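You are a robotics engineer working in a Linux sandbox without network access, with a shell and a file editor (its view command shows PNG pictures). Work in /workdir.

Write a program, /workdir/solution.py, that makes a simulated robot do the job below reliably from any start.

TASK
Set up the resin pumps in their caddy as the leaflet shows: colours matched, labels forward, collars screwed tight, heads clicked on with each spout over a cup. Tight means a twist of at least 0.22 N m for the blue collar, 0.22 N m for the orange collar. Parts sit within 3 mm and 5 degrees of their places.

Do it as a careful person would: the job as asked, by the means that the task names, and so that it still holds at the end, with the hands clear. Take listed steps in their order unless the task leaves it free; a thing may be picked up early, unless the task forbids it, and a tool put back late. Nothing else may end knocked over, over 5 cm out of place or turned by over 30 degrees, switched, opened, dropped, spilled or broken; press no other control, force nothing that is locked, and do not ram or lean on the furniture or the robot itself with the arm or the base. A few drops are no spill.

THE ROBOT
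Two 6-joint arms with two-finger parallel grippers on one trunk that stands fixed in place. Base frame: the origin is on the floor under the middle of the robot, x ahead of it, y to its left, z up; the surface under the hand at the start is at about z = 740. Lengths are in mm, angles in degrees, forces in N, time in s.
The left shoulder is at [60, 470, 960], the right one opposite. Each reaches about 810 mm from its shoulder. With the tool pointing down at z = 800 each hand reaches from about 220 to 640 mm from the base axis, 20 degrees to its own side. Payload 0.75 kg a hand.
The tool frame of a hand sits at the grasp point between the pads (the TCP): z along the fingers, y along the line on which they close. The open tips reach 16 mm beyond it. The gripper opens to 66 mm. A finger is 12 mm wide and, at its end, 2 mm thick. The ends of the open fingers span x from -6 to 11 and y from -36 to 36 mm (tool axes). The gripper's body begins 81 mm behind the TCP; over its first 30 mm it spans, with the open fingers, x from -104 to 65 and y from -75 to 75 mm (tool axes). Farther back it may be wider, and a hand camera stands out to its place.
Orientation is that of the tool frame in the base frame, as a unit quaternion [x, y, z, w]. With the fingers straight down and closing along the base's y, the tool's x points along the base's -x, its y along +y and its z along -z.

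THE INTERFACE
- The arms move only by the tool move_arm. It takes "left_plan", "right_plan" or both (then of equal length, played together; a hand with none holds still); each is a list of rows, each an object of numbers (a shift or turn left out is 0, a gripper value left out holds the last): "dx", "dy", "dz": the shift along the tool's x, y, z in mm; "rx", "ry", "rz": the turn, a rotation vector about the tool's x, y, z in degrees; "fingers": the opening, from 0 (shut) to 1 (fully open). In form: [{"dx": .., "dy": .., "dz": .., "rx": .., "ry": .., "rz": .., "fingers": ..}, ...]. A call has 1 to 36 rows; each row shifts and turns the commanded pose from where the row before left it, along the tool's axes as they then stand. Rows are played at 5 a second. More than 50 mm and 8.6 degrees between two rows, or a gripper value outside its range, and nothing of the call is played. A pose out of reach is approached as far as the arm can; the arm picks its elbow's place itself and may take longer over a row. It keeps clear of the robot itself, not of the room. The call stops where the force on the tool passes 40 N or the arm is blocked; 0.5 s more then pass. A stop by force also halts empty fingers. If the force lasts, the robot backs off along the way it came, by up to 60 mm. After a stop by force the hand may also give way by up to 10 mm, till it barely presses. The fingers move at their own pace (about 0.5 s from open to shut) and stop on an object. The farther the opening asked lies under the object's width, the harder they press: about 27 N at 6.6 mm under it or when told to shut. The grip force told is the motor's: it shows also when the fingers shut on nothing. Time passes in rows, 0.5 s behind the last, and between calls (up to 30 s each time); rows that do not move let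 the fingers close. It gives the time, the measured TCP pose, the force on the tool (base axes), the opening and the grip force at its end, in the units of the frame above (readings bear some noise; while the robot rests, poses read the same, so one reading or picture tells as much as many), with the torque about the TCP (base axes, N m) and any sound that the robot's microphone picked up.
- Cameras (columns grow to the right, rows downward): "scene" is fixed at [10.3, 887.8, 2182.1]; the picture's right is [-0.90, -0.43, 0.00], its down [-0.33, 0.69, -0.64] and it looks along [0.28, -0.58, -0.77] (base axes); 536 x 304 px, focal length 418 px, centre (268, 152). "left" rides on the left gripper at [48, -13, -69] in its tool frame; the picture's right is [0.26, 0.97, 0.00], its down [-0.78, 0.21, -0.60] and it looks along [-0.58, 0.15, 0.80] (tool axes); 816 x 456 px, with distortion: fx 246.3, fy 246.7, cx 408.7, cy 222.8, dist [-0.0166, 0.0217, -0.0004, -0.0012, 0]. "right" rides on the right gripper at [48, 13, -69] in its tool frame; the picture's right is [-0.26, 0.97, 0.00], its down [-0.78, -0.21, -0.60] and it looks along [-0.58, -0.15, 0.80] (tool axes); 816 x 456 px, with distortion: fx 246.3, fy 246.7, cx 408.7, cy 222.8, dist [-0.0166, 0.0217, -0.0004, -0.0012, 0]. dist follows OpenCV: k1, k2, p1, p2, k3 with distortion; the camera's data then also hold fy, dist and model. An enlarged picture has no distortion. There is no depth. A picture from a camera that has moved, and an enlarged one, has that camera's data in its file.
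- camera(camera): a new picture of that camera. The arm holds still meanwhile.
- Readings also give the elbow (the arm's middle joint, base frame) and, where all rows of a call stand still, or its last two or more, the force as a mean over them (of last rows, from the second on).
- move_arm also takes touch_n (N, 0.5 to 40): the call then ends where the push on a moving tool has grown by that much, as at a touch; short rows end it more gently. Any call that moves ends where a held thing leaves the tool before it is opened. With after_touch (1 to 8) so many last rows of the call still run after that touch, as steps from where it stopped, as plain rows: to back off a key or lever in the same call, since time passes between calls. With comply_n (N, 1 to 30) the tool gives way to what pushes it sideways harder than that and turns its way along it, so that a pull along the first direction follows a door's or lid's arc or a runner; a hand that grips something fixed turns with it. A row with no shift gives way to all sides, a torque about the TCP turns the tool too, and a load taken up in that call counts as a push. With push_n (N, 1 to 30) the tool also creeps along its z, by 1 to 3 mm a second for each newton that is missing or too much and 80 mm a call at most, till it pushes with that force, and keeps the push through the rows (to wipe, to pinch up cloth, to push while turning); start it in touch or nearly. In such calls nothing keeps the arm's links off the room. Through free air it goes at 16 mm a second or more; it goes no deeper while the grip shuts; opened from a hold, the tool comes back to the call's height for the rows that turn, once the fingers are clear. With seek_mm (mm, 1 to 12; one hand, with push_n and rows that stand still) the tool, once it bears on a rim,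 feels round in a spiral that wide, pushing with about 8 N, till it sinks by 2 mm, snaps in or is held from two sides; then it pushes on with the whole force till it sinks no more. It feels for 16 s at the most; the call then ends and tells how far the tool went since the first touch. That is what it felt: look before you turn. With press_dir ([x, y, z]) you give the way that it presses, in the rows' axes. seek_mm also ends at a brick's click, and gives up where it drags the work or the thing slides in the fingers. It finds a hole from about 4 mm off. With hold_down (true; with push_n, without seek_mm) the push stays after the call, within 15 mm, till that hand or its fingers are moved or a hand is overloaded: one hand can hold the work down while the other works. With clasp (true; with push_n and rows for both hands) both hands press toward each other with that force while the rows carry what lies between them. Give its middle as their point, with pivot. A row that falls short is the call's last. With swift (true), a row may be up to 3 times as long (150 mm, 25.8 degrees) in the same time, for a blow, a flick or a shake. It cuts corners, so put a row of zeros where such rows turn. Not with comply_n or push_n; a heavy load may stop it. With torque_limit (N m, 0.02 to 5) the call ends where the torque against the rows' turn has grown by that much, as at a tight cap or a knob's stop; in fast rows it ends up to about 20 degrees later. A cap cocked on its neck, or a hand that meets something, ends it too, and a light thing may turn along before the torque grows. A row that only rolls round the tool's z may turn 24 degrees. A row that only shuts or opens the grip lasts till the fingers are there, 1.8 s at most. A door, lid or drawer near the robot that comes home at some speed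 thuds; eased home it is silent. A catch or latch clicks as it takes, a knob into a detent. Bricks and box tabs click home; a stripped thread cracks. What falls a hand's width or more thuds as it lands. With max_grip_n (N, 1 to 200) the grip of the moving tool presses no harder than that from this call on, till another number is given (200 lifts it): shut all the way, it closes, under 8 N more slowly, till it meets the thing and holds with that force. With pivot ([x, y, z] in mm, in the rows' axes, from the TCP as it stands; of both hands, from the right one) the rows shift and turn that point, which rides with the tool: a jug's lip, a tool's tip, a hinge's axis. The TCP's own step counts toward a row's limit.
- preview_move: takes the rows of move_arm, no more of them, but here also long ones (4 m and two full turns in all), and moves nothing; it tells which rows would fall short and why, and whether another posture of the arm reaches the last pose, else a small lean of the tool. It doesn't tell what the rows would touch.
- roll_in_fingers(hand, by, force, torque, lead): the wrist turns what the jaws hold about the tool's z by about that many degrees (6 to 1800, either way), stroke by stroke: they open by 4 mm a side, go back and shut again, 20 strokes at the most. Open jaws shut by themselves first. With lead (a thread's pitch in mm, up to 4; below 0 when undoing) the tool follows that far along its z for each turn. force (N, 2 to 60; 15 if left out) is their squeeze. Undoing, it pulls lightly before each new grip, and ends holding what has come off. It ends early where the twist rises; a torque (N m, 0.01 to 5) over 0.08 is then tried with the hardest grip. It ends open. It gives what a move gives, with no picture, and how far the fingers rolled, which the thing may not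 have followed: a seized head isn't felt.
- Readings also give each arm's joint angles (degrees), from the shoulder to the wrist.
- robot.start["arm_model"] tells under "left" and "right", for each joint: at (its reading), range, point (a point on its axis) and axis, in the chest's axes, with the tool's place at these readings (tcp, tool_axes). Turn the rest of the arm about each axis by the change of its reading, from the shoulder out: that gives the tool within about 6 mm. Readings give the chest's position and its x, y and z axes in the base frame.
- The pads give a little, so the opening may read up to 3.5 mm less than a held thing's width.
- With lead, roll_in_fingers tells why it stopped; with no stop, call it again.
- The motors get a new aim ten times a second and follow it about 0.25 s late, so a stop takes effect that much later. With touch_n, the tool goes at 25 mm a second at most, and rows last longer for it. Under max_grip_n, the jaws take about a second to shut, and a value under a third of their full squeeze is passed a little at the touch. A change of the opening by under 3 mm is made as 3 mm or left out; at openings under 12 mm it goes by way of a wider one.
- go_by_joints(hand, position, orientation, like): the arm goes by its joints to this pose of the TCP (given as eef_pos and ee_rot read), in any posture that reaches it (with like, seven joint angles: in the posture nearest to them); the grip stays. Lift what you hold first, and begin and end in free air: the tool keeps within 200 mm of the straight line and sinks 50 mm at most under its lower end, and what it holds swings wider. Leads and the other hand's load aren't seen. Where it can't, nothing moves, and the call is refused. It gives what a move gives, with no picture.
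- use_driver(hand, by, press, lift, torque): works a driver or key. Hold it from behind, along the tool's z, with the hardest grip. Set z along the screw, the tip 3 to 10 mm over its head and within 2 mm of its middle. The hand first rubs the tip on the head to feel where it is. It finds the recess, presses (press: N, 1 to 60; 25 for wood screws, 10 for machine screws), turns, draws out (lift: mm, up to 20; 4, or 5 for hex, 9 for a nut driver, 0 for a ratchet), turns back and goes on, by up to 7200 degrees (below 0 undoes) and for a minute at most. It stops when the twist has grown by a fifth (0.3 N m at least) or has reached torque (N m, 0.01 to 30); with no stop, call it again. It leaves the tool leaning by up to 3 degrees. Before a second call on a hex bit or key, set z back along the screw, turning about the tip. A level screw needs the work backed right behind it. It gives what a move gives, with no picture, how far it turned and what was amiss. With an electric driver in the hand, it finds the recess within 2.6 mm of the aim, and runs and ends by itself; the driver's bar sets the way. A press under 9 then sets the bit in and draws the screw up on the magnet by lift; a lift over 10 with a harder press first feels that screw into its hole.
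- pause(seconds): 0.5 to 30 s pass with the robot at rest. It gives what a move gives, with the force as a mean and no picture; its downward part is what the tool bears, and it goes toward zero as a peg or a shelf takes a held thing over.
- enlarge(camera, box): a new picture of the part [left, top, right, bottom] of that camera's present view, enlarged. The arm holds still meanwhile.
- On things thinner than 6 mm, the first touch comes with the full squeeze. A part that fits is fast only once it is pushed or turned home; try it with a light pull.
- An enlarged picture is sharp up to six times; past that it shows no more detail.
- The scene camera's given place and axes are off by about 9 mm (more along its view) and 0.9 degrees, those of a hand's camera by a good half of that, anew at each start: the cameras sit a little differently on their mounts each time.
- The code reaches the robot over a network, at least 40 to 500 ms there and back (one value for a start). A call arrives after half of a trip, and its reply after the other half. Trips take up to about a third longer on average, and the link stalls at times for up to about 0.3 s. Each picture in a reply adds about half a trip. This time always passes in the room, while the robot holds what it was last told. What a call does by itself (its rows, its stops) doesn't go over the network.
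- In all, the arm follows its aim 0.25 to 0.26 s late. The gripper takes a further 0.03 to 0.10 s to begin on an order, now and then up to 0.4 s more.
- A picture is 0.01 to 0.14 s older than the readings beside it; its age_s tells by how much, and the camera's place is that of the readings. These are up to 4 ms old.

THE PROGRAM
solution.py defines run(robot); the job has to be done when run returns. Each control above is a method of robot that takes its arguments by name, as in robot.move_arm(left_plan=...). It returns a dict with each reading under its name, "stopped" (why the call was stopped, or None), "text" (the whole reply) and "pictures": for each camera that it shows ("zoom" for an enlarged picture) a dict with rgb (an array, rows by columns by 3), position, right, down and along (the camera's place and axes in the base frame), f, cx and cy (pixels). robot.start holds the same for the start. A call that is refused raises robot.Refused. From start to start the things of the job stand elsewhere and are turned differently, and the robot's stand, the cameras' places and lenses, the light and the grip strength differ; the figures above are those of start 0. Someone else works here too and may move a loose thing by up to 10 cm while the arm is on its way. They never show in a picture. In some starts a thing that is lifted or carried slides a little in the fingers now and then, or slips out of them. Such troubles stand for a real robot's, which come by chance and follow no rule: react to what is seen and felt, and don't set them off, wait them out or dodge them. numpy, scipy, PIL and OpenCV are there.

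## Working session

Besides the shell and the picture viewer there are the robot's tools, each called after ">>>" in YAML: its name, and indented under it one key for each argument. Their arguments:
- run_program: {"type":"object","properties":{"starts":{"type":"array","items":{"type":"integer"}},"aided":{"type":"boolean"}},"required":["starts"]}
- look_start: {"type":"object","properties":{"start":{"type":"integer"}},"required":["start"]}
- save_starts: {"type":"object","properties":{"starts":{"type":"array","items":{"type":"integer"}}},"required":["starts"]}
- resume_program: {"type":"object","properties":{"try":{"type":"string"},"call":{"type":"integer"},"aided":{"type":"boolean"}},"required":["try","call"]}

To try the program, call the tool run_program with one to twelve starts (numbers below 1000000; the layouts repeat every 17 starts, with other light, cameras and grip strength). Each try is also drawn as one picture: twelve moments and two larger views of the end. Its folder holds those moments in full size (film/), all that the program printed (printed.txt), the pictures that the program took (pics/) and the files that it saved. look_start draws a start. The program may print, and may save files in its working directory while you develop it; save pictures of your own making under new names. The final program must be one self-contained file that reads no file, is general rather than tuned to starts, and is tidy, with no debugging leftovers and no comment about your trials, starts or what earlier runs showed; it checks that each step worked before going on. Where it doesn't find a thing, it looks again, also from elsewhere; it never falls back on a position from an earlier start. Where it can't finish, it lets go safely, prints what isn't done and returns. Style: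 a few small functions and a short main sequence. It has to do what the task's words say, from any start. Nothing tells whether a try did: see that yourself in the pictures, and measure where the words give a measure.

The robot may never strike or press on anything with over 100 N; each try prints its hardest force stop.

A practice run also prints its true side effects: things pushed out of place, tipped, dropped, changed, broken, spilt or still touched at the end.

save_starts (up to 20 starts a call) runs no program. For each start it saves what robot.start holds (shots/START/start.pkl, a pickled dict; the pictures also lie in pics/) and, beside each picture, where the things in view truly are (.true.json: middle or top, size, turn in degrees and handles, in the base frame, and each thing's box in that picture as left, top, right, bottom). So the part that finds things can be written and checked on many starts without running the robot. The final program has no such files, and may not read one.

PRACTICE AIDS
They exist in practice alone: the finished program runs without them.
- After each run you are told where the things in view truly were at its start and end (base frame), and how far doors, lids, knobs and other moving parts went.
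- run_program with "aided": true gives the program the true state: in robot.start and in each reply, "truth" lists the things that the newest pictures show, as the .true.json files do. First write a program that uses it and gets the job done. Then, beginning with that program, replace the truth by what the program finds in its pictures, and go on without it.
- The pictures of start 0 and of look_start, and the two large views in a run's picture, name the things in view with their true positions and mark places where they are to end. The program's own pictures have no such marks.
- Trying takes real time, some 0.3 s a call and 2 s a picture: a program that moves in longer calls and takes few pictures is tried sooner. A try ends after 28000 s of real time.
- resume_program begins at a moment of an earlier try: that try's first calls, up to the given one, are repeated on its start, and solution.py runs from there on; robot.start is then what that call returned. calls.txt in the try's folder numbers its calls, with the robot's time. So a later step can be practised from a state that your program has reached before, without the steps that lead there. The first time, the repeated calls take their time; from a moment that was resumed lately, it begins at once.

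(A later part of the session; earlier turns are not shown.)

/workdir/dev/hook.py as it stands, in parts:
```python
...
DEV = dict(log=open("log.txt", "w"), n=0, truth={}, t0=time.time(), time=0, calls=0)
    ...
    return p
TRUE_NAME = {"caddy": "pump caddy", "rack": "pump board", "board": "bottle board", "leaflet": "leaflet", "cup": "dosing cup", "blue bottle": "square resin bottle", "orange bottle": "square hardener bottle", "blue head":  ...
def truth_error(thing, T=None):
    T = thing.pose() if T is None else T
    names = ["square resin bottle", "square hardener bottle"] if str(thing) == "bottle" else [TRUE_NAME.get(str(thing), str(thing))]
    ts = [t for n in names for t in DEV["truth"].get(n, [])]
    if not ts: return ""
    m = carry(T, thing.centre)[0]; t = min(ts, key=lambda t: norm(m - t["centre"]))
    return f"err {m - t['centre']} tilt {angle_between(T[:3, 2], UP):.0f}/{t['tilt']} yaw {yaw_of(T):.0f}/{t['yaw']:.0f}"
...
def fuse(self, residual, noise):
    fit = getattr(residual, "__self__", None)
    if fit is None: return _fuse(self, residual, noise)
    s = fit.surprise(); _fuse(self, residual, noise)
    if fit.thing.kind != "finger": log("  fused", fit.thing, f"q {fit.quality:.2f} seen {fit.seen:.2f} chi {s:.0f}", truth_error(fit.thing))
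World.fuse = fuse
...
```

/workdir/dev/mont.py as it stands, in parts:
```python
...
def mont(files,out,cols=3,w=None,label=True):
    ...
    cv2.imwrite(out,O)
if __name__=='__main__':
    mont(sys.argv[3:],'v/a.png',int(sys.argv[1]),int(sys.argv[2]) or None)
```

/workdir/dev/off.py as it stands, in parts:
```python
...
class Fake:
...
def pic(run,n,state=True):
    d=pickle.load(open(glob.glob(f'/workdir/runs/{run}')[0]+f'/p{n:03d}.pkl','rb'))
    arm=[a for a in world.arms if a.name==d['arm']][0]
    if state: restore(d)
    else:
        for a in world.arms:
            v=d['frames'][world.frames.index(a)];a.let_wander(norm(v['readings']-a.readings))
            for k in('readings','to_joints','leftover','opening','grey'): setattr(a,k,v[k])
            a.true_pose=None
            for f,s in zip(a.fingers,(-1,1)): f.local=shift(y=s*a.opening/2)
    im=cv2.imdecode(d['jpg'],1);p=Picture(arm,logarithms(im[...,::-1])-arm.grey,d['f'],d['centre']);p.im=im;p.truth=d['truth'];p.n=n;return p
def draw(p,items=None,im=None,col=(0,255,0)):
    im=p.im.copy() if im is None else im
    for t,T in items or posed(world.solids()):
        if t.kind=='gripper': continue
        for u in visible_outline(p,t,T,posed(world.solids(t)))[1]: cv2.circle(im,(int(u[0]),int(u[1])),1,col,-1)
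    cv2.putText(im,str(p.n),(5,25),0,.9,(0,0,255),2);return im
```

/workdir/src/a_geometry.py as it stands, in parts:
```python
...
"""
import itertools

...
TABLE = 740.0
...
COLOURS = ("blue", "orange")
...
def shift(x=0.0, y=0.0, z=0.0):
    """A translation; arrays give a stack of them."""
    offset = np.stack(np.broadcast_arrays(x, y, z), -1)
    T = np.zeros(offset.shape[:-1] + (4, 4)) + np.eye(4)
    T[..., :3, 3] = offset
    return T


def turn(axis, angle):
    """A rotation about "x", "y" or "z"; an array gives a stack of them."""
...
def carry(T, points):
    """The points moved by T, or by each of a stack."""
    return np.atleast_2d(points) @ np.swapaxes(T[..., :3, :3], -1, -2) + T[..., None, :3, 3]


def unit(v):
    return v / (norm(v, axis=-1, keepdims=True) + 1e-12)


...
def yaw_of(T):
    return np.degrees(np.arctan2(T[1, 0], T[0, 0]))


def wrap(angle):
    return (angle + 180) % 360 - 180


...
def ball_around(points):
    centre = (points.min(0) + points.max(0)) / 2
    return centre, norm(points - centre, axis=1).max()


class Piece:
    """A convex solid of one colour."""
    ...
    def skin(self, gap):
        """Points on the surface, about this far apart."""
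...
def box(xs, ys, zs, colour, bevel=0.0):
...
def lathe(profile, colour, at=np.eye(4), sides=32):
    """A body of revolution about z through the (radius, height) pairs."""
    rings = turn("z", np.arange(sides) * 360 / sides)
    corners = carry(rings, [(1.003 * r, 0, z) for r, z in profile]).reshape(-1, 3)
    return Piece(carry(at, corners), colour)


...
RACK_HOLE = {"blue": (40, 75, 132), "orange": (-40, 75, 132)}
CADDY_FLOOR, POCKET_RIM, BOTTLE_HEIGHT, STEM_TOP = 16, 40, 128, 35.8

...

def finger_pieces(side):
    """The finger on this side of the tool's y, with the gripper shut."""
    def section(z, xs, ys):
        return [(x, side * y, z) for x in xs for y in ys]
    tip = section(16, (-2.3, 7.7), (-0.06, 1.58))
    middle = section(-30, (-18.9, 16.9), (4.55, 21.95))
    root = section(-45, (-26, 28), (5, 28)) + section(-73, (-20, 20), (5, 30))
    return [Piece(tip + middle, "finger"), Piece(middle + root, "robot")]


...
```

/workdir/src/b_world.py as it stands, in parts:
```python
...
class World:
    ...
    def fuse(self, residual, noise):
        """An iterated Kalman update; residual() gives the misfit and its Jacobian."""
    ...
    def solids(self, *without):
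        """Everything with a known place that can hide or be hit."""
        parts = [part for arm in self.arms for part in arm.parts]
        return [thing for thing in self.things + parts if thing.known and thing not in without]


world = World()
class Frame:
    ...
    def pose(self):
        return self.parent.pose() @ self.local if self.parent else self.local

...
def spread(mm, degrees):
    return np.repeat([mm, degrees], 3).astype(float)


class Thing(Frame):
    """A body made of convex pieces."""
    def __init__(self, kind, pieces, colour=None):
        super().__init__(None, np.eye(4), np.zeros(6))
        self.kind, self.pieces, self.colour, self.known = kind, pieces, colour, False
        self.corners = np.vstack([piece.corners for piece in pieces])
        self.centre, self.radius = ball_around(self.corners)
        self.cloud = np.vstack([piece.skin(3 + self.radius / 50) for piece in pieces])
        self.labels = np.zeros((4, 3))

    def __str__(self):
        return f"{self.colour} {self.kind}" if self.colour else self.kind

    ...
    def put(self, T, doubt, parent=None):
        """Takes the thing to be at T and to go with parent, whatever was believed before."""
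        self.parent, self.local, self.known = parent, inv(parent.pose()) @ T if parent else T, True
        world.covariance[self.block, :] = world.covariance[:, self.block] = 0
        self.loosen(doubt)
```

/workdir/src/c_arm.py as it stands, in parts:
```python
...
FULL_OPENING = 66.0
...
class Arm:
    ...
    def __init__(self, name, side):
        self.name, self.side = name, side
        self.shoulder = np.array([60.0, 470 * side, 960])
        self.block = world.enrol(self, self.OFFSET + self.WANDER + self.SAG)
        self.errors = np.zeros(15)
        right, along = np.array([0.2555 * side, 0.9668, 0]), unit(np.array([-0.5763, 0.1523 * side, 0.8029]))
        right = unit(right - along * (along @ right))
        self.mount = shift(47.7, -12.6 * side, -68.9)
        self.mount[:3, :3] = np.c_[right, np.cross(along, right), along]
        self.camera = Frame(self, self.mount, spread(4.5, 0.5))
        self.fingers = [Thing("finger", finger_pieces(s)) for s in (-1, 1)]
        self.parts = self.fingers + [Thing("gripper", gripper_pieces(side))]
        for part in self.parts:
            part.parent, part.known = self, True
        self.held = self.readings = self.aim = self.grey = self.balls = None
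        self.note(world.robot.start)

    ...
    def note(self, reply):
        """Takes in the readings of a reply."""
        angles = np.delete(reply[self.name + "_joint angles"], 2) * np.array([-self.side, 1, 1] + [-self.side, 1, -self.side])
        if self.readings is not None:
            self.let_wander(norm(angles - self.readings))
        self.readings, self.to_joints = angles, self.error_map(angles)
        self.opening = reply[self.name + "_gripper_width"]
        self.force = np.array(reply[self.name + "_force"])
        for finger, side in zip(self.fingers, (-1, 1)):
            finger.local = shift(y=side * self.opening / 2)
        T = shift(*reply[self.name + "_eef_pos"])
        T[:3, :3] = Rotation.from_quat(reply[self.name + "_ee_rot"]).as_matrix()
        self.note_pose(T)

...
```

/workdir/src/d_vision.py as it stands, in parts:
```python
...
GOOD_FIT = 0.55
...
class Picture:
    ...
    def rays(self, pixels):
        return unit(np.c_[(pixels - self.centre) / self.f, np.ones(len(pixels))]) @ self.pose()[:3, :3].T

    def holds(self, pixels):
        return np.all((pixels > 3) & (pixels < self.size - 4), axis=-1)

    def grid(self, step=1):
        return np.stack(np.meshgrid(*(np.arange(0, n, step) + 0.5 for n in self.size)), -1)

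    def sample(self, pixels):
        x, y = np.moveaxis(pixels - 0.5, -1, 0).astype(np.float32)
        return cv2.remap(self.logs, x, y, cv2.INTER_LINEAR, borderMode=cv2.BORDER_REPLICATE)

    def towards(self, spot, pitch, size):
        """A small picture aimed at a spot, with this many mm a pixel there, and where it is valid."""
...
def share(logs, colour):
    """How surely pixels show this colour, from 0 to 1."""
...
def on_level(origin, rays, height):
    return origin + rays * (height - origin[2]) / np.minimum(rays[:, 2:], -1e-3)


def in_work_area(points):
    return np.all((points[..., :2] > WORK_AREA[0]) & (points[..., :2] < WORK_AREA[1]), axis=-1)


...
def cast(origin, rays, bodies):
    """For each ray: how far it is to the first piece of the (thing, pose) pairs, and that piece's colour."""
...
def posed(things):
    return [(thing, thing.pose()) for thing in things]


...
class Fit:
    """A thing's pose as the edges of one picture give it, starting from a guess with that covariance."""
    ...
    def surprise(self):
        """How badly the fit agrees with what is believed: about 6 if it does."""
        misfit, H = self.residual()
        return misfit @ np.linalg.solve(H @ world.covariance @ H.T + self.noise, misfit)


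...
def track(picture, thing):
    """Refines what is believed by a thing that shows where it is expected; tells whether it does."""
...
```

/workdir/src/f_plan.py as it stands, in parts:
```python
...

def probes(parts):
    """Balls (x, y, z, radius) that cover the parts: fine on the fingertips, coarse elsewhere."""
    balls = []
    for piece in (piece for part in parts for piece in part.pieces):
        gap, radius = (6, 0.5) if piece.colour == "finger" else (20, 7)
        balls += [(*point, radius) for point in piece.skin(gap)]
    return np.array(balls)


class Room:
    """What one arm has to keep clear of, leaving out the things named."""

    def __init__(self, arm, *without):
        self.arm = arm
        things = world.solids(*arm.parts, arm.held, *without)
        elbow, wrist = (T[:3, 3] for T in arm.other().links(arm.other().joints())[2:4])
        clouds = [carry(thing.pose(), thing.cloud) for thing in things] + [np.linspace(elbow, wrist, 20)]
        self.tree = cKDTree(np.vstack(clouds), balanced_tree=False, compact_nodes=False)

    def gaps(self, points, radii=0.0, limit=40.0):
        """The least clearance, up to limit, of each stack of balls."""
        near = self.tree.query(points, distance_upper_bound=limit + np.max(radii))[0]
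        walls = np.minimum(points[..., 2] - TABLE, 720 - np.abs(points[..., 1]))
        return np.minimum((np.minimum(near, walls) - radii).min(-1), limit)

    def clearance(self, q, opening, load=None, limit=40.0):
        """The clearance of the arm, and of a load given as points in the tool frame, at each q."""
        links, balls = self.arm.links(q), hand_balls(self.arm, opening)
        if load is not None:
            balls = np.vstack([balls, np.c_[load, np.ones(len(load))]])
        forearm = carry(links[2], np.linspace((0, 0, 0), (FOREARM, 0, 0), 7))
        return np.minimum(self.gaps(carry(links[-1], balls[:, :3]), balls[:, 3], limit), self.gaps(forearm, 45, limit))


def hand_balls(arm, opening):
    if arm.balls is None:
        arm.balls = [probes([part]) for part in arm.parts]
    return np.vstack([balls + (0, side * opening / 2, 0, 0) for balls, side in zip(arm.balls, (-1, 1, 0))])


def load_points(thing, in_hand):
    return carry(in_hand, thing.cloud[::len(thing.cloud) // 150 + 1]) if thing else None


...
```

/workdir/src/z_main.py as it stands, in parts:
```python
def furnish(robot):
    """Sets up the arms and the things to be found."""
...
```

View /workdir/v/a.png

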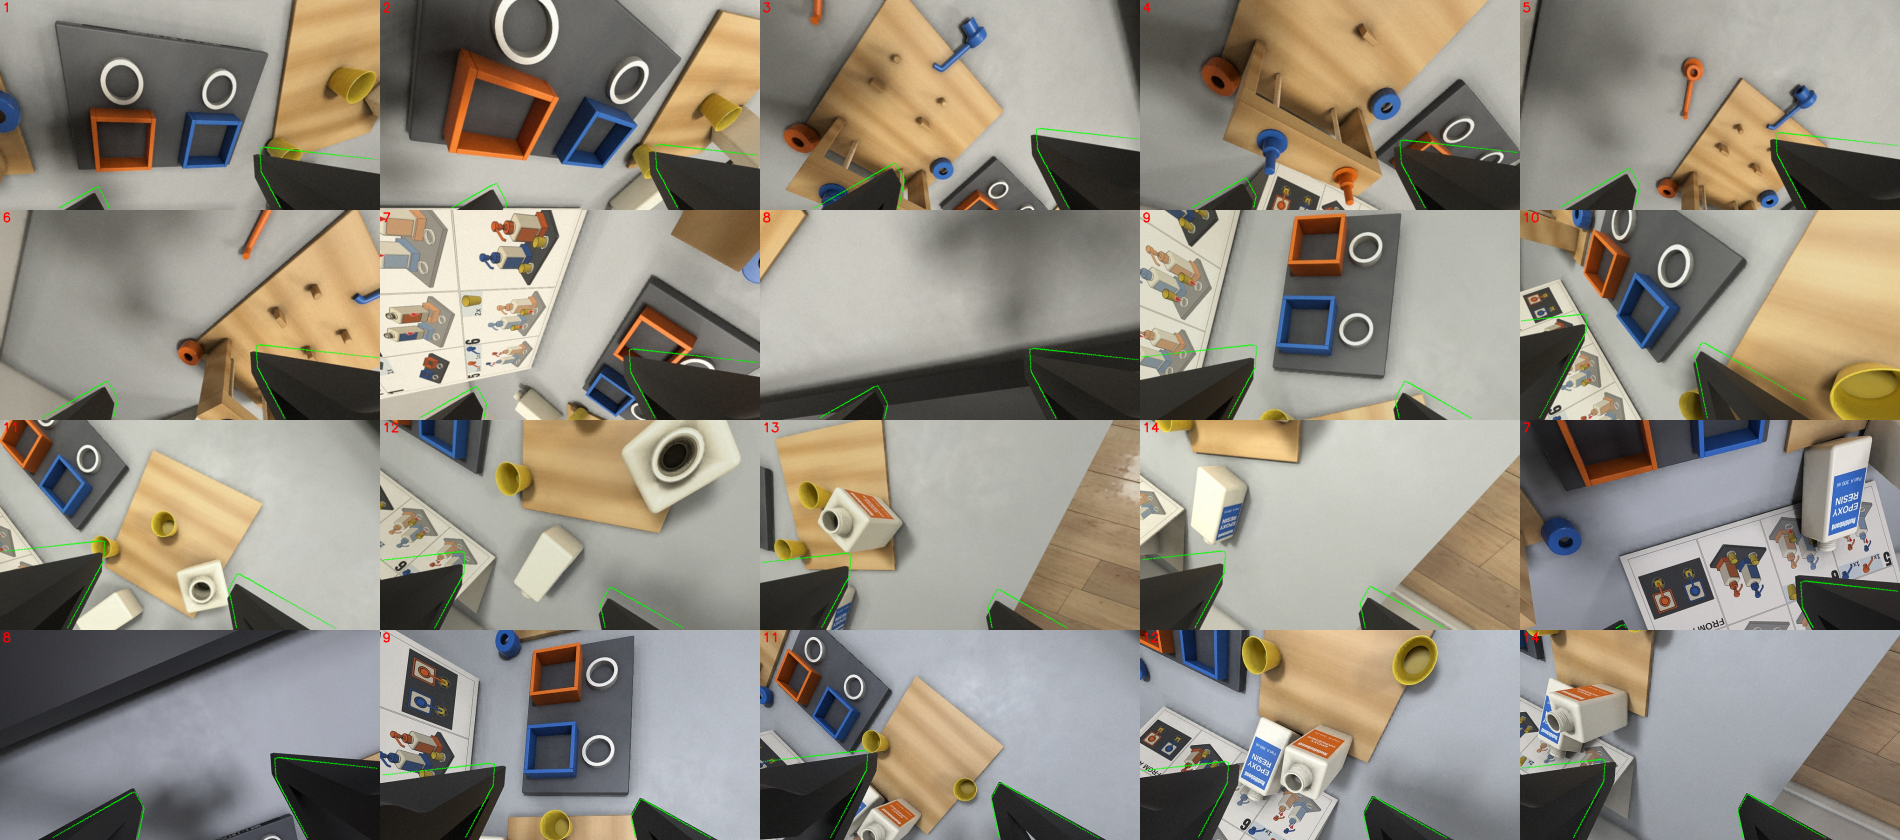

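```bash
cd /workdir; python3 - <<'E'
p='/workdir/src/a_geometry.py';s=open(p).read()
a=s.index('def finger_pieces');s=s[:a]+'''def hand_pieces(side, opening):
    """Fingers, rail, motor, wrist, camera and housing of the hand on this side of the robot."""
    housing = [(x, y, z) for y in (-23, 23) for x, z in ((-100, -102), (-114, -126), (-74, -153), (-56, -122))]
    pieces = [box((-22, 26), (-75, 75), (-99, -73), "robot"), box((-60, 24), (-25, 25), (-142, -99), "robot"),
              lathe([(36, -230), (36, -142)], "robot", sides=8), Piece(housing, "robot"),
              box((40, 65), (-13 * side - 12, -13 * side + 12), (-92, -70), "robot")]
    for sign in (-1, 1):
        sections = [[(x, sign * (y + opening / 2), z) for x in xs for y in ys] for z, xs, ys in FINGER]
        pieces += [Piece(sections[0] + sections[1], "finger"), Piece(sum(sections[1:], []), "robot")]
    return pieces


'''
s=s.replace('''CADDY_FLOOR, POCKET_RIM''','''FINGER = [(16, (-2.3, 7.7), (-0.06, 1.58)), (-22, (-16, 15.3), (3.75, 18.4)),
          (-45, (-26, 28), (5, 28)), (-73, (-20, 20), (5, 30))]
CADDY_FLOOR, POCKET_RIM''',1)
open(p,'w').write(s)
p='/workdir/src/b_world.py';s=open(p).read()
s=s.replace('''        parts = [part for arm in self.arms for part in arm.parts]
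        return [thing for thing in self.things + parts if thing.known and thing not in without]''','''        things = self.things + [arm.hand for arm in self.arms]
        return [thing for thing in things if thing.known and thing not in without]''')
a=s.index("        self.kind, self.pieces, self.colour");b=s.index("    def __str__")
s=s[:a]+'''        self.kind, self.colour, self.known = kind, colour, False
        self.labels = np.zeros((4, 3))
        self.shape(pieces)

    def shape(self, pieces):
        self.pieces, self.corners = pieces, np.vstack([piece.corners for piece in pieces])
        self.centre, self.radius = ball_around(self.corners)
        self.cloud = np.vstack([piece.skin(3 + self.radius / 50) for piece in pieces])

'''+s[b:]
open(p,'w').write(s)
p='/workdir/src/c_arm.py';s=open(p).read()
a=s.index("        self.fingers = [");b=s.index("        self.note(world.robot.start)")
s=s[:a]+'''        self.hand = Thing("hand", hand_pieces(side, FULL_OPENING))
        self.hand.put(np.eye(4), np.zeros(6))
        self.hand.parent, self.opening = self, FULL_OPENING
        self.held = self.readings = self.aim = self.grey = None
'''+s[b:]
a=s.index('        self.opening = reply');b=s.index('        T = shift(*reply')
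s=s[:a]+'''        self.force = np.array(reply[self.name + "_force"])
        if abs(reply[self.name + "_gripper_width"] - self.opening) > 0.3:
            self.opening = reply[self.name + "_gripper_width"]
            self.hand.shape(hand_pieces(self.side, self.opening))
'''+s[b:]
open(p,'w').write(s)
p='/workdir/src/f_plan.py';s=open(p).read()
a=s.index('def probes');b=s.index('class Room')
s=s[:a]+'''@functools.cache
def hand_balls(side, opening):
    """Balls (x, y, z, radius) that cover a hand: fine on the fingertips, coarse elsewhere."""
    balls = []
    for piece in hand_pieces(side, opening):
        gap, radius = (7, 0.5) if piece.colour == "finger" else (24, 8)
        balls += [(*point, radius) for point in piece.skin(gap)]
    return np.array(balls)


'''+s[b:]
a=s.index('def hand_balls(arm');b=s.index('def load_points');s=s[:a]+s[b:]
s=s.replace("hand_balls(self.arm, opening)","hand_balls(self.arm.side, round(opening))").replace("*arm.parts","arm.hand")
open(p,'w').write(s)
p='/workdir/src/a_geometry.py';s=open(p).read();s=s.replace("import itertools","import functools\nimport itertools");open(p,'w').write(s)
p='/workdir/dev/hook.py';s=open(p).read();s=s.replace('fit.thing.kind != "finger"','fit.thing.kind != "hand"');open(p,'w').write(s)
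p='/workdir/dev/off.py';s=open(p).read()
s=s.replace("""            for f,s in zip(a.fingers,(-1,1)): f.local=shift(y=s*a.opening/2)
""","").replace("v=d['frames'][world.frames.index(a)];","v=[f for f in d['frames'] if f.get('name')==a.name][0];").replace("        if t.kind=='gripper': continue\n","")
s=s.replace("    im=cv2.imdecode(d['jpg'],1)","    for a in world.arms: a.hand.shape(hand_pieces(a.side,a.opening))\n    im=cv2.imdecode(d['jpg'],1)")
open(p,'w').write(s)
E
cat > src/e_find.py <<'E'
# ---------------------------------------------------------------- finding things

# For each kind: the turn about its z after which it looks the same (0 if round),
# and the ways in which it may lie, as turns about its y and x.
SYMMETRY = {"caddy": 360, "leaflet": 360, "rack": 360, "board": 180,
            "bottle": 90, "pump": 0, "collar": 0, "head": 360, "cup": 0}
LIES = {"bottle": [(0, 0), (90, 0), (62, 0)], "cup": [(0, 0), (83, 0), (180, 0)], "pump": [(95, 0)],
        "collar": [(0, 0), (22, 0), (180, 0), (90, 0)], "head": [(9, 0), (0, 180), (0, 95), (0, -95)]}
FLAT = np.array([25, 25, 0.3, 0.05, 0.05, 10])


def shows(thing):
    """The colours by which a thing is recognised, the most telling first."""
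    colours = [piece.colour for piece in thing.pieces if piece.colour not in ("hole", "tube")]
    return sorted(set(colours), key=lambda colour: (colour in ("dark", "white"), colours.index(colour)))


def evidence(picture, valid, thing, distance, step=1):
    """For each pixel and colour of the thing: 1 for it, -1 against it, 0 if other things tell."""
    pixels = picture.grid(step)
    logs, others = picture.sample(pixels), posed(world.solids(thing))
    depth, colour = (a.reshape(pixels.shape[:2]) for a in cast(picture.eye(), picture.rays(pixels.reshape(-1, 2)), others))
    blind = ~valid | (depth < distance) | np.isin(colour, ("paper", "finger", "robot"))
    if thing.kind in ("bottle", "rack", "board"):
        blind |= sum(share(logs, other) for other in ("blue", "orange", "yellow")) > 0.4
    layers = []
    for wanted in shows(thing):
        taken = np.isin(colour, (wanted, "cream") if wanted in COLOURS else wanted)
        votes = 2 * share(logs, wanted) - 1
        votes[cv2.dilate(np.uint8(taken), np.ones((5, 5))) > 0] = 0
        layers.append(votes * ~cv2.dilate(np.uint8(blind), np.ones((3, 3))).astype(bool))
    return np.float32(np.dstack(layers))


def likely_spots(picture, thing, near=None):
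    """Places on the table where the thing's colour shows and nothing known explains it."""
    pixels, eye = picture.grid(4), picture.eye()
    level = TABLE + min(thing.centre[2], 40)
    spots = on_level(eye, picture.rays(pixels.reshape(-1, 2)), level).reshape(*pixels.shape[:2], 3)
    distance = norm(spots - eye, axis=2)
    wanted = in_work_area(spots) & (distance < 800)
    if near is not None:
        wanted &= norm(spots - near, axis=2) < 110 + thing.radius
    votes = evidence(picture, wanted, thing, distance - 60, 4)[..., 0]
    chosen = cv2.medianBlur(votes, 3) > 0.2
    spots, areas, found = spots[chosen], (4 * distance[chosen] / picture.f) ** 2, []
    while len(found) < 6 and areas.sum() > 0:
        trials = spots[areas > 0][::np.count_nonzero(areas) // 150 + 1]
        weights = areas * (norm(trials[:, None] - spots, axis=2) < thing.radius)
        weights = weights[weights.sum(1).argmax()]
        if weights.sum() < min(0.1 * thing.radius ** 2, 300):
            break
        found.append(weights @ spots / weights.sum())
        areas = areas * (norm(spots - found[-1], axis=1) > 0.9 * thing.radius)
    return found


def stencil(view, thing, T):
    """The thing's colours in this view with a rim of opposite sign, cut to size, and the cut's corner."""
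    colours, canvas = shows(thing), np.zeros(view.size[::-1], np.uint8)
    ends = np.cumsum([len(piece.corners) for piece in thing.pieces])
    pixels = np.split(np.int32(16 * (view.pixels(carry(T, thing.corners)) - 0.5).clip(-500, 500)), ends[:-1])
    eye = carry(inv(T), view.eye())[0]
    for piece, corners in zip(thing.pieces, pixels):
        if piece.colour in colours:
            cv2.fillConvexPoly(canvas, cv2.convexHull(corners), colours.index(piece.colour) + 1, shift=4)
        elif piece.colour == "hole" and thing.kind != "head" and (eye[2] - piece.centre[2]) * (piece.centre[2] - 1) > 0:
            cv2.fillConvexPoly(canvas, cv2.convexHull(corners), 9, shift=4)
    x, y, width, height = cv2.boundingRect(cv2.dilate(canvas, np.ones((7, 7))))
    canvas, layers = canvas[y:y + height, x:x + width], []
    for index in range(len(colours)):
        inside = np.uint8(canvas == index + 1)
        rim = cv2.dilate(inside, np.ones((7, 7))) * (canvas != index + 1) * (canvas != 9)
        layers.append(inside / max(inside.sum(), 1) * 0.6 - rim / max(rim.sum(), 1) * 0.4)
    return np.float32(np.dstack(layers)) / len(colours), (x, y)


def lies(thing):
    """The thing turned every way in which it may lie, its middle at the origin, and that middle's height."""
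    for number, (pitch, roll) in enumerate(LIES.get(thing.kind, [(0, 0)])):
        R = turn("y", pitch) @ turn("x", roll) @ shift(*-thing.centre)
        period = 360 if pitch % 180 else SYMMETRY[thing.kind]
        for yaw in range(0, period or 1, 30 if thing.kind == "collar" else 10):
            yield number, turn("z", yaw) @ R, TABLE + 4 * (thing.kind in LIES) - carry(R, thing.corners)[:, 2].min()


def guesses(picture, thing, spot):
    """For each way of lying, the poses near a spot that match the colours best: (score, pose)."""
    view, valid = picture.towards(spot, thing.radius / 26, 104)
    eye = view.eye()
    votes, found = evidence(view, valid, thing, norm(spot - eye) - min(thing.radius, 30)), []
    for number, R, height in lies(thing):
        middle = on_level(eye, unit(spot - eye)[None], height)
        kernel, corner = stencil(view, thing, shift(*middle[0]) @ R)
        _, score, _, place = cv2.minMaxLoc(cv2.matchTemplate(votes, kernel, cv2.TM_CCORR))
        middle = on_level(eye, view.rays(view.centre + [np.subtract(place, corner)]), height)
        found.append((score, number, shift(*middle[0]) @ R))
    best = []
    for score, number, T in sorted(found, key=lambda guess: -guess[0]):
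        rivals = [other for _, kind, other in best if kind == number]
        if len(rivals) < 2 and all(abs(wrap(yaw_of(T @ inv(other)))) > 35 for other in rivals):
            best.append((score, number, T))
    return [(score, T) for score, _, T in best]


def match(picture, thing, T):
    """How well the colours agree with this pose, from -1 to 1, and how much of it they can tell."""
    middle = carry(T, thing.centre)[0]
    view, valid = picture.towards(middle, thing.radius / 36, 96)
    votes = evidence(view, valid, thing, norm(middle - view.eye()) - min(thing.radius, 30))
    kernel, (x, y) = stencil(view, thing, T)
    votes = votes[y:y + kernel.shape[0], x:x + kernel.shape[1]]
    told = (np.abs(kernel) * (votes != 0)).sum()
    return (kernel * votes).sum() / (told + 0.05), told


def discover(picture, thing, near=None):
    """The best fit of the thing anywhere in the picture, or near a point; None if none is convincing."""
    found = [guess for spot in likely_spots(picture, thing, near) for guess in guesses(picture, thing, spot)]
    found.sort(key=lambda guess: -guess[0])
    size = thing.radius / 12
    doubt = np.diag(spread(2 + size, 7 if thing.kind in LIES else 3) ** 2)
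    best, most = None, 0.5
    for score, T in found[:6]:
        if score > max(0.25, found[0][0] - 0.25):
            fit = Fit(picture, thing, Fit(picture, thing, T, doubt).T, doubt / 2)
            agreement, told = match(picture, thing, fit.T)
            fit.merit = fit.quality * agreement * min(1, 0.5 + fit.seen, 0.5 + told)
            if fit.merit > most and fit.quality > GOOD_FIT and plausible(thing, fit.T):
                best, most = fit, fit.merit
    return best


def plausible(thing, T):
    """Whether a thing at T would rest on the table or something low, as far as heights are known."""
    return abs(carry(T, thing.corners)[:, 2].min() - TABLE - 5) < 30


def likeness(thing, T, wanted):
    """Of the poses that look the same as T, the one turned most like wanted."""
    relative, period = inv(T) @ wanted, SYMMETRY[thing.kind]
    angle = np.degrees(np.arctan2(relative[1, 0] - relative[0, 1], relative[0, 0] + relative[1, 1]))
    return T @ turn("z", period * round(angle / period) if period else angle)


def adopt(fit):
    """Believes a discovered fit: as a refinement if it agrees with what was believed, else afresh."""
    picture, thing = fit.picture, fit.thing
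    if thing.known:
        again = Fit(picture, thing, likeness(thing, fit.T, thing.pose()), np.diag(spread(1, 1) ** 2))
        if again.quality > GOOD_FIT and again.surprise() < 40:
            return world.fuse(again.residual, again.noise)
    if thing.kind in LIES:
        thing.put(fit.T, spread(15, 15))
    else:
        thing.put(shift(*fit.T[:2, 3], TABLE) @ turn("z", yaw_of(fit.T)), FLAT)
    thing.labels[:] = 0
    world.fuse(fit.residual, fit.noise)


E
cat > dev/s1.py <<'E'
from off import *
exec(open('/workdir/dev/hook.py').read().split('TRUE_NAME =')[1].split('_fuse =')[0].join(['TRUE_NAME =','']));DEV={}
def survey(s,verbose=True,kinds=None):
    furnish(Fake());run=f'01[01]_start{s}';ims=[];out=[]
    for n in (1,2,9,10,3,4,5,6,7,11,12,13,14):
        p=pic(run,n,False);DEV['truth']=p.truth
        ok=track(p,p.arm.hand) if n>2 and n!=9 and n!=10 else None
        if n in(1,9):
            f=max((Fit(p,p.arm.hand,p.arm.hand.pose()@shift(x,y),np.diag(spread(3,.4)**2)) for x in(-6,0,6) for y in(-6,0,6)),key=lambda f:f.quality)
            world.fuse(f.residual,f.noise);out.append(f'hand {f.quality:.2f}')
        for t in world.things:
            if t.kind=='pump' or (kinds and t.kind not in kinds): continue
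            if t.known:
                if p.holds(p.pixels(t.middle()))[0]:
                    if not track(p,t) and t.kind=='caddy' and n in(2,9,10):
                        f=discover(p,t)
                        if f: adopt(f)
                        else: out.append(f'{n} lost caddy')
            elif t.kind=='caddy' or n not in(1,2,9,10):
                t0=time.time();f=discover(p,t)
                if f:
                    adopt(f);t.first=f'{n} m{f.merit:.2f} q{f.quality:.2f}'
                    if t.kind=='rack':
                        for u in world.things:
                            if u.kind=='pump': u.put(t.pose()@shift(*RACK_HOLE[u.colour]),spread(1,1),t)
        ims.append(draw(p))
    bad=[]
    for t in world.things:
        e=truth_error(t) if t.known else 'MISSING'
        line=f'{str(t):14s} {getattr(t,"first",""):16s} {e}'
        if verbose: print(line)
        elif t.known and e:
            v=np.array(e.split('[')[1].split(']')[0].split(),float);a,b=e.split('tilt ')[1].split()[0].split('/')
            if norm(v)>7 or abs(float(a)-float(b))>8: bad.append(line)
        elif not t.known and not (kinds and t.kind not in kinds): bad.append(str(t)+' MISSING')
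    print(s,out,*bad,sep=' | ');return ims
if __name__=='__main__':
    S=[int(a) for a in sys.argv[1:]]
    for s in S:
        t=time.time();ims=survey(s,len(S)==1)
    print(time.time()-t)
    mont(ims,'/workdir/v/a.png',4,480)
E
cd dev; python3 s1.py 22
```

```text
caddy          11 m0.51 q0.86   err [-11.9  -7.2   0.2] tilt 0/0 yaw -91/-90
leaflet                         MISSING
rack           3 m0.64 q0.84    err [-4.4  2.7 -0. ] tilt 0/0 yaw -88/-88
board          13 m0.71 q0.95   err [-6.9 -4.6 -0.3] tilt 0/0 yaw 108/-71
bottle         7 m0.58 q0.84    err [-9.6 -7.1  5.5] tilt 88/90 yaw 28/-8
blue pump                       err [-4.2  3.2 -0.1] tilt 0/0 yaw -88/-88
blue collar    3 m0.65 q0.92    err [-4.1  3.6 -0.7] tilt 0/0 yaw 0/-35
blue head      3 m0.73 q0.92    err [-4.4  2.5  0.3] tilt 90/90 yaw -5/174
cup            7 m0.53 q0.93    err [ -6.4  19.7 -11.5] tilt 79/0 yaw 110/45
bottle         11 m0.56 q0.99   err [-4.8 -4.7 -1.1] tilt 0/0 yaw 62/-117
orange pump                     err [-4.8  3.2 -0.1] tilt 0/0 yaw -88/-88
orange collar  3 m0.82 q0.98    err [-3.6  2.9  0.1] tilt 18/19 yaw -28/21
orange head    5 m0.58 q0.92    err [-3.2  2.9 -4.4] tilt 180/180 yaw 23/-67
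cup            11 m0.74 q0.94   err [ -5.5 -10.1  -5.1] tilt 1/0 yaw -3/45
22 | ['hand 0.97', 'hand 1.00']
15.870403528213501
```

```bash
cd /workdir; ls; ls src dev runs | head -100; wc -l src/*.py; cat build.sh
```

```text
__pycache__
build.sh
dev
pics
runs
shots
solution.py
src
start0
v
dev:
base.py
cad.pkl
cal.py
eng0.py
hook.py
kinfit.py
ld.py
m_survey.py
mont.py
off.py
s1.py
t1.py
t2.py
t3.py
t4.py
t5.py
t6.py
t7.py
t8.py
t9.py
tips.pkl

runs:
002_start1
003_start14
004_start14
004_start7
005_start1
005_start14
005_start16
006_start7
007_start14
008_start14
009_start14
010_start17
010_start18
010_start19
010_start20
010_start21
010_start22
010_start23
010_start24
010_start25
010_start26
010_start27
010_start28
011_start29
011_start30
011_start31
011_start32
011_start33

src:
a_geometry.py
b_world.py
c_arm.py
d_vision.py
e_find.py
f_plan.py
z_main.py
  234 src/a_geometry.py
   95 src/b_world.py
  190 src/c_arm.py
  270 src/d_vision.py
  160 src/e_find.py
  118 src/f_plan.py
   14 src/z_main.py
 1081 total
#!/bin/bash
# ./build.sh            final program;  ./build.sh dev [main.py]  with hooks
cd /workdir
if [ -z "$1" ]; then cat src/*.py > solution.py
elif [ -n "$2" ]; then cat src/*.py $2 dev/hook.py > solution.py
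else cat src/*.py dev/hook.py > solution.py; fi
python3 -m py_compile solution.py && wc -l solution.py
```

```bash
cd /workdir; cat src/a_geometry.py src/b_world.py
```

```text
"""Sets up two resin pumps in their caddy: bottles, pumps, collars, heads and cups.

The hand cameras fit solid models to their pictures. One Kalman filter holds the
poses of all things together with the errors of both arms. Grips and paths are
chosen by reach and clearance, and every step is looked at before the next begins.
Lengths are in mm, angles in degrees, forces in N.
"""
import functools
import itertools

import cv2
import numpy as np
from numpy.linalg import inv, norm
from scipy.spatial import ConvexHull, cKDTree
from scipy.spatial.transform import Rotation

TABLE = 740.0
WORK_AREA = ((180, -640), (760, 520))
COLOURS = ("blue", "orange")
UP = np.array([0.0, 0.0, 1.0])


class Trouble(Exception):
    """A step did not go as it should."""


# ---------------------------------------------------------------- rigid motions

def shift(x=0.0, y=0.0, z=0.0):
    """A translation; arrays give a stack of them."""
    offset = np.stack(np.broadcast_arrays(x, y, z), -1)
    T = np.zeros(offset.shape[:-1] + (4, 4)) + np.eye(4)
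    T[..., :3, 3] = offset
    return T


def turn(axis, angle):
    """A rotation about "x", "y" or "z"; an array gives a stack of them."""
    i, j = {"x": (1, 2), "y": (2, 0), "z": (0, 1)}[axis]
    angle = np.radians(angle)
    T = np.zeros(np.shape(angle) + (4, 4)) + np.eye(4)
    T[..., i, i] = T[..., j, j] = np.cos(angle)
    T[..., j, i], T[..., i, j] = np.sin(angle), -np.sin(angle)
    return T


def twist(v):
    """The motion with shift v[:3] and rotation vector v[3:]."""
    T = shift(*v[:3])
    T[:3, :3] = cv2.Rodrigues(np.radians(np.array(v[3:], float)))[0]
    return T


def untwist(T):
    return np.r_[T[:3, 3], Rotation.from_matrix(T[:3, :3]).as_rotvec(degrees=True)]


def adjoint(T):
    """Takes a small twist from the axes of T to the axes in which T is given."""
    A = np.zeros((6, 6))
    A[:3, :3] = A[3:, 3:] = T[:3, :3]
    A[:3, 3:] = np.radians(np.cross(T[:3, 3], T[:3, :3].T).T)
    return A


def carry(T, points):
    """The points moved by T, or by each of a stack."""
    return np.atleast_2d(points) @ np.swapaxes(T[..., :3, :3], -1, -2) + T[..., None, :3, 3]


def unit(v):
    return v / (norm(v, axis=-1, keepdims=True) + 1e-12)


def angle_between(a, b):
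    return np.degrees(np.arccos(np.clip((unit(a) * unit(b)).sum(-1), -1, 1)))


def aligning(a, b):
    """The least rotation that takes direction a to direction b."""
    return twist(np.r_[0, 0, 0, unit(np.cross(a, b) + 1e-12) * angle_between(a, b)])


def blend(A, B, share):
    """The pose that lies this share of the straight way from A to B."""
    return A @ twist(untwist(inv(A) @ B) * share)


def combos(*values):
    """All combinations of the values, as one array for each argument."""
    return np.array(list(itertools.product(*values)), float).T


def yaw_of(T):
    return np.degrees(np.arctan2(T[1, 0], T[0, 0]))


def wrap(angle):
    return (angle + 180) % 360 - 180


# ---------------------------------------------------------------- solid models

def ball_around(points):
    centre = (points.min(0) + points.max(0)) / 2
    return centre, norm(points - centre, axis=1).max()


class Piece:
    """A convex solid of one colour."""

    def __init__(self, corners, colour):
        self.corners, self.colour = np.array(corners, float), colour
        hull = ConvexHull(self.corners)
        self.planes = np.unique(hull.equations.round(4), axis=0)
        self.faces = self.corners[hull.simplices]
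        self.centre, self.radius = ball_around(self.corners)

    def skin(self, gap):
        """Points on the surface, about this far apart."""
        points = []
        for face in self.faces:
            a, b, c = np.roll(face, -norm(face[[1, 2, 0]] - face[[2, 0, 1]], axis=1).argmin(), 0)
            along = np.linspace(0, 1, int(2 * max(norm(b - a), norm(c - a)) / gap) + 2)
            across = np.linspace(0, 1, int(2 * norm(c - b) / gap) + 2)
            points.append(a + along[:, None, None] * (b - a + across[:, None] * (c - b)))
        points = np.vstack([self.corners] + [p.reshape(-1, 3) for p in points])
        return points[np.unique(np.round(points / gap), axis=0, return_index=True)[1]]


def box(xs, ys, zs, colour, bevel=0.0):
    corners = combos(xs, ys, zs).T
    if not bevel:
        return Piece(corners, colour)
    outward = np.sign(corners - corners.mean(0))[:, None]
    rounding = unit(combos((0, 1), (0, 1), (0, 1)).T[1:]) - 1
    return Piece((corners[:, None] + outward * bevel * rounding).reshape(-1, 3), colour)


def lathe(profile, colour, at=np.eye(4), sides=32):
    """A body of revolution about z through the (radius, height) pairs."""
    rings = turn("z", np.arange(sides) * 360 / sides)
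    corners = carry(rings, [(1.003 * r, 0, z) for r, z in profile]).reshape(-1, 3)
    return Piece(carry(at, corners), colour)


def hole(radius, z, at=np.eye(4)):
    return lathe([(radius, z - 0.02), (radius, z + 0.02)], "hole", at)


def rod(start, end, radius, colour, round_end=False):
    way = np.subtract(end, start)
    dome = [(0.87 * radius, norm(way) + 0.5 * radius), (0.5 * radius, norm(way) + 0.87 * radius)]
    profile = [(radius, 0), (radius, norm(way))] + (dome if round_end else [])
    return lathe(profile, colour, shift(*start) @ aligning(UP, way), 20)


POCKET = {"blue": (-55, 28), "orange": (55, 28)}
RING = {"blue": (-55, -34), "orange": (55, -34)}
RACK_HOLE = {"blue": (40, 75, 132), "orange": (-40, 75, 132)}
FINGER = [(16, (-2.3, 7.7), (-0.06, 1.58)), (-22, (-16, 15.3), (3.75, 18.4)),
          (-45, (-26, 28), (5, 28)), (-73, (-20, 20), (5, 30))]
CADDY_FLOOR, POCKET_RIM, BOTTLE_HEIGHT, STEM_TOP = 16, 40, 128, 35.8


def caddy_pieces():
    pieces = [box((-110, 110), (-75, 75), (0, CADDY_FLOOR), "dark", 2)]
    span, height = np.array([-33.5, 33.5]), (CADDY_FLOOR, POCKET_RIM)
    for colour in COLOURS:
        x, y = POCKET[colour]
        for wall in (np.array([-33.5, -28.75]), np.array([28.75, 33.5])):
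            pieces += [box(x + wall, y + span, height, colour), box(x + span, y + wall, height, colour)]
        at = shift(*RING[colour])
        pieces += [lathe([(21, CADDY_FLOOR), (21, 24)], "white", at), hole(16.4, 24, at)]
    return pieces


def board_pieces():
    return [box((-100, 100), (-110, 110), (0, 8), "wood")]


def rack_pieces():
    pieces = board_pieces() + [box((-75, 75), (55, 95), (114, 132), "wood")]
    pieces += [box(xs, (55, 95), (8, 114), "wood") for xs in ((-75, -65), (65, 75))]
    for x in (-15, 60):
        pieces += [lathe([(4, 8), (4, 30)], "wood", shift(x, -54), 12),
                   box((x - 8, x + 8), (-17, -11), (8, 32), "wood")]
    return pieces


def leaflet_pieces():
    return [Piece([(x, y + back, z) for x in (-210, 210) for y, z in ((-96, 0), (90, 265))
                   for back in (0, 5)], "paper")]


def bottle_pieces():
    return [box((-28, 28), (-28, 28), (0, 108.5), "cream", 4.4),
            lathe([(13.7, 108.5), (13.7, 125.5), (13.2, BOTTLE_HEIGHT)], "cream"),
            hole(10.4, BOTTLE_HEIGHT)]


def pump_pieces(colour):
    return [lathe([(13, 0), (13, 1.6)], colour), lathe([(7, 1.6), (7, 15)], colour),
            lathe([(4, 15), (4, 35.3), (3.5, STEM_TOP)], colour),
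            lathe([(9, -16), (9, 0)], "tube"), lathe([(3, -120), (3, -16)], "tube", sides=16)]


def collar_pieces(colour):
    return [lathe([(17.85, 0), (17.85, 16.4), (17, 17.5)], colour), hole(7.6, 17.5), hole(14.5, 0)]


def head_pieces(colour):
    return [lathe([(8.5, 0), (8.5, 12.5)], colour), hole(5.1, 0),
            lathe([(8.5, 12.5), (13, 15.4), (13, 21.5), (11.8, 25)], colour),
            rod((8, 0, 20.2), (58.2, 0, 18), 3.5, colour, round_end=True),
            rod((58.2, 0, 18), (62.4, 0, 7.8), 3.5, colour)]


def cup_pieces():
    return [lathe([(13.8, 0), (19, 42.3)], "yellow")]


def hand_pieces(side, opening):
    """Fingers, rail, motor, wrist, camera and housing of the hand on this side of the robot."""
    housing = [(x, y, z) for y in (-23, 23) for x, z in ((-100, -102), (-114, -126), (-74, -153), (-56, -122))]
    pieces = [box((-22, 26), (-75, 75), (-99, -73), "robot"), box((-60, 24), (-25, 25), (-142, -99), "robot"),
              lathe([(36, -230), (36, -142)], "robot", sides=8), Piece(housing, "robot"),
              box((40, 65), (-13 * side - 12, -13 * side + 12), (-92, -70), "robot")]
    for sign in (-1, 1):
        sections = [[(x, sign * (y + opening / 2), z) for x in xs for y in ys] for z, xs, ys in FINGER]
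        pieces += [Piece(sections[0] + sections[1], "finger"), Piece(sum(sections[1:], []), "robot")]
    return pieces


# ---------------------------------------------------------------- what is known of the world

class World:
    """The robot, the things, and the covariance of all that is estimated."""

    def begin(self, robot):
        self.robot, self.frames, self.things, self.arms = robot, [], [], []
        self.covariance = np.zeros((0, 0))

    def enrol(self, frame, spread):
        """Adds the frame's unknowns to the filter and gives their place in it."""
        count = len(self.covariance)
        self.frames.append(frame)
        self.covariance = np.pad(self.covariance, (0, len(spread)))
        block = slice(count, count + len(spread))
        self.covariance[block, block] = np.diag(np.square(spread))
        return block

    def fuse(self, residual, noise):
        """An iterated Kalman update; residual() gives the misfit and its Jacobian."""
        P, done = self.covariance, np.zeros(len(self.covariance))
        for _ in range(3):
            misfit, H = residual()
            gain = np.linalg.solve(H @ P @ H.T + noise, H @ P).T
            step = gain @ (H @ done - misfit) - done
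            for frame in self.frames:
                frame.nudge(step[frame.block])
            done += step
        P = P - gain @ H @ P
        self.covariance = (P + P.T) / 2

    def solids(self, *without):
        """Everything with a known place that can hide or be hit."""
        things = self.things + [arm.hand for arm in self.arms]
        return [thing for thing in things if thing.known and thing not in without]


world = World()


class Frame:
    """A pose that is estimated relative to a parent, or to the robot's base."""

    def __init__(self, parent, local, spread):
        self.parent, self.local = parent, local
        self.block = world.enrol(self, spread)

    def pose(self):
        return self.parent.pose() @ self.local if self.parent else self.local

    def jacobian(self):
        """How the pose moves, in base axes, with each unknown of the filter."""
        J = self.parent.jacobian() if self.parent else np.zeros((6, len(world.covariance)))
        J[:, self.block] = adjoint(self.pose())
        return J

    def nudge(self, step):
        self.local = self.local @ twist(step)

    def loosen(self, spread):
        """The frame may have moved by so much along and about its own axes."""
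        world.covariance[self.block, self.block] += np.diag(np.square(spread))


def spread(mm, degrees):
    return np.repeat([mm, degrees], 3).astype(float)


class Thing(Frame):
    """A body made of convex pieces."""

    def __init__(self, kind, pieces, colour=None):
        super().__init__(None, np.eye(4), np.zeros(6))
        self.kind, self.colour, self.known = kind, colour, False
        self.labels = np.zeros((4, 3))
        self.shape(pieces)

    def shape(self, pieces):
        self.pieces, self.corners = pieces, np.vstack([piece.corners for piece in pieces])
        self.centre, self.radius = ball_around(self.corners)
        self.cloud = np.vstack([piece.skin(3 + self.radius / 50) for piece in pieces])

    def __str__(self):
        return f"{self.colour} {self.kind}" if self.colour else self.kind

    def middle(self):
        return carry(self.pose(), self.centre)[0]

    def put(self, T, doubt, parent=None):
        """Takes the thing to be at T and to go with parent, whatever was believed before."""
        self.parent, self.local, self.known = parent, inv(parent.pose()) @ T if parent else T, True
        world.covariance[self.block, :] = world.covariance[:, self.block] = 0
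        self.loosen(doubt)
```

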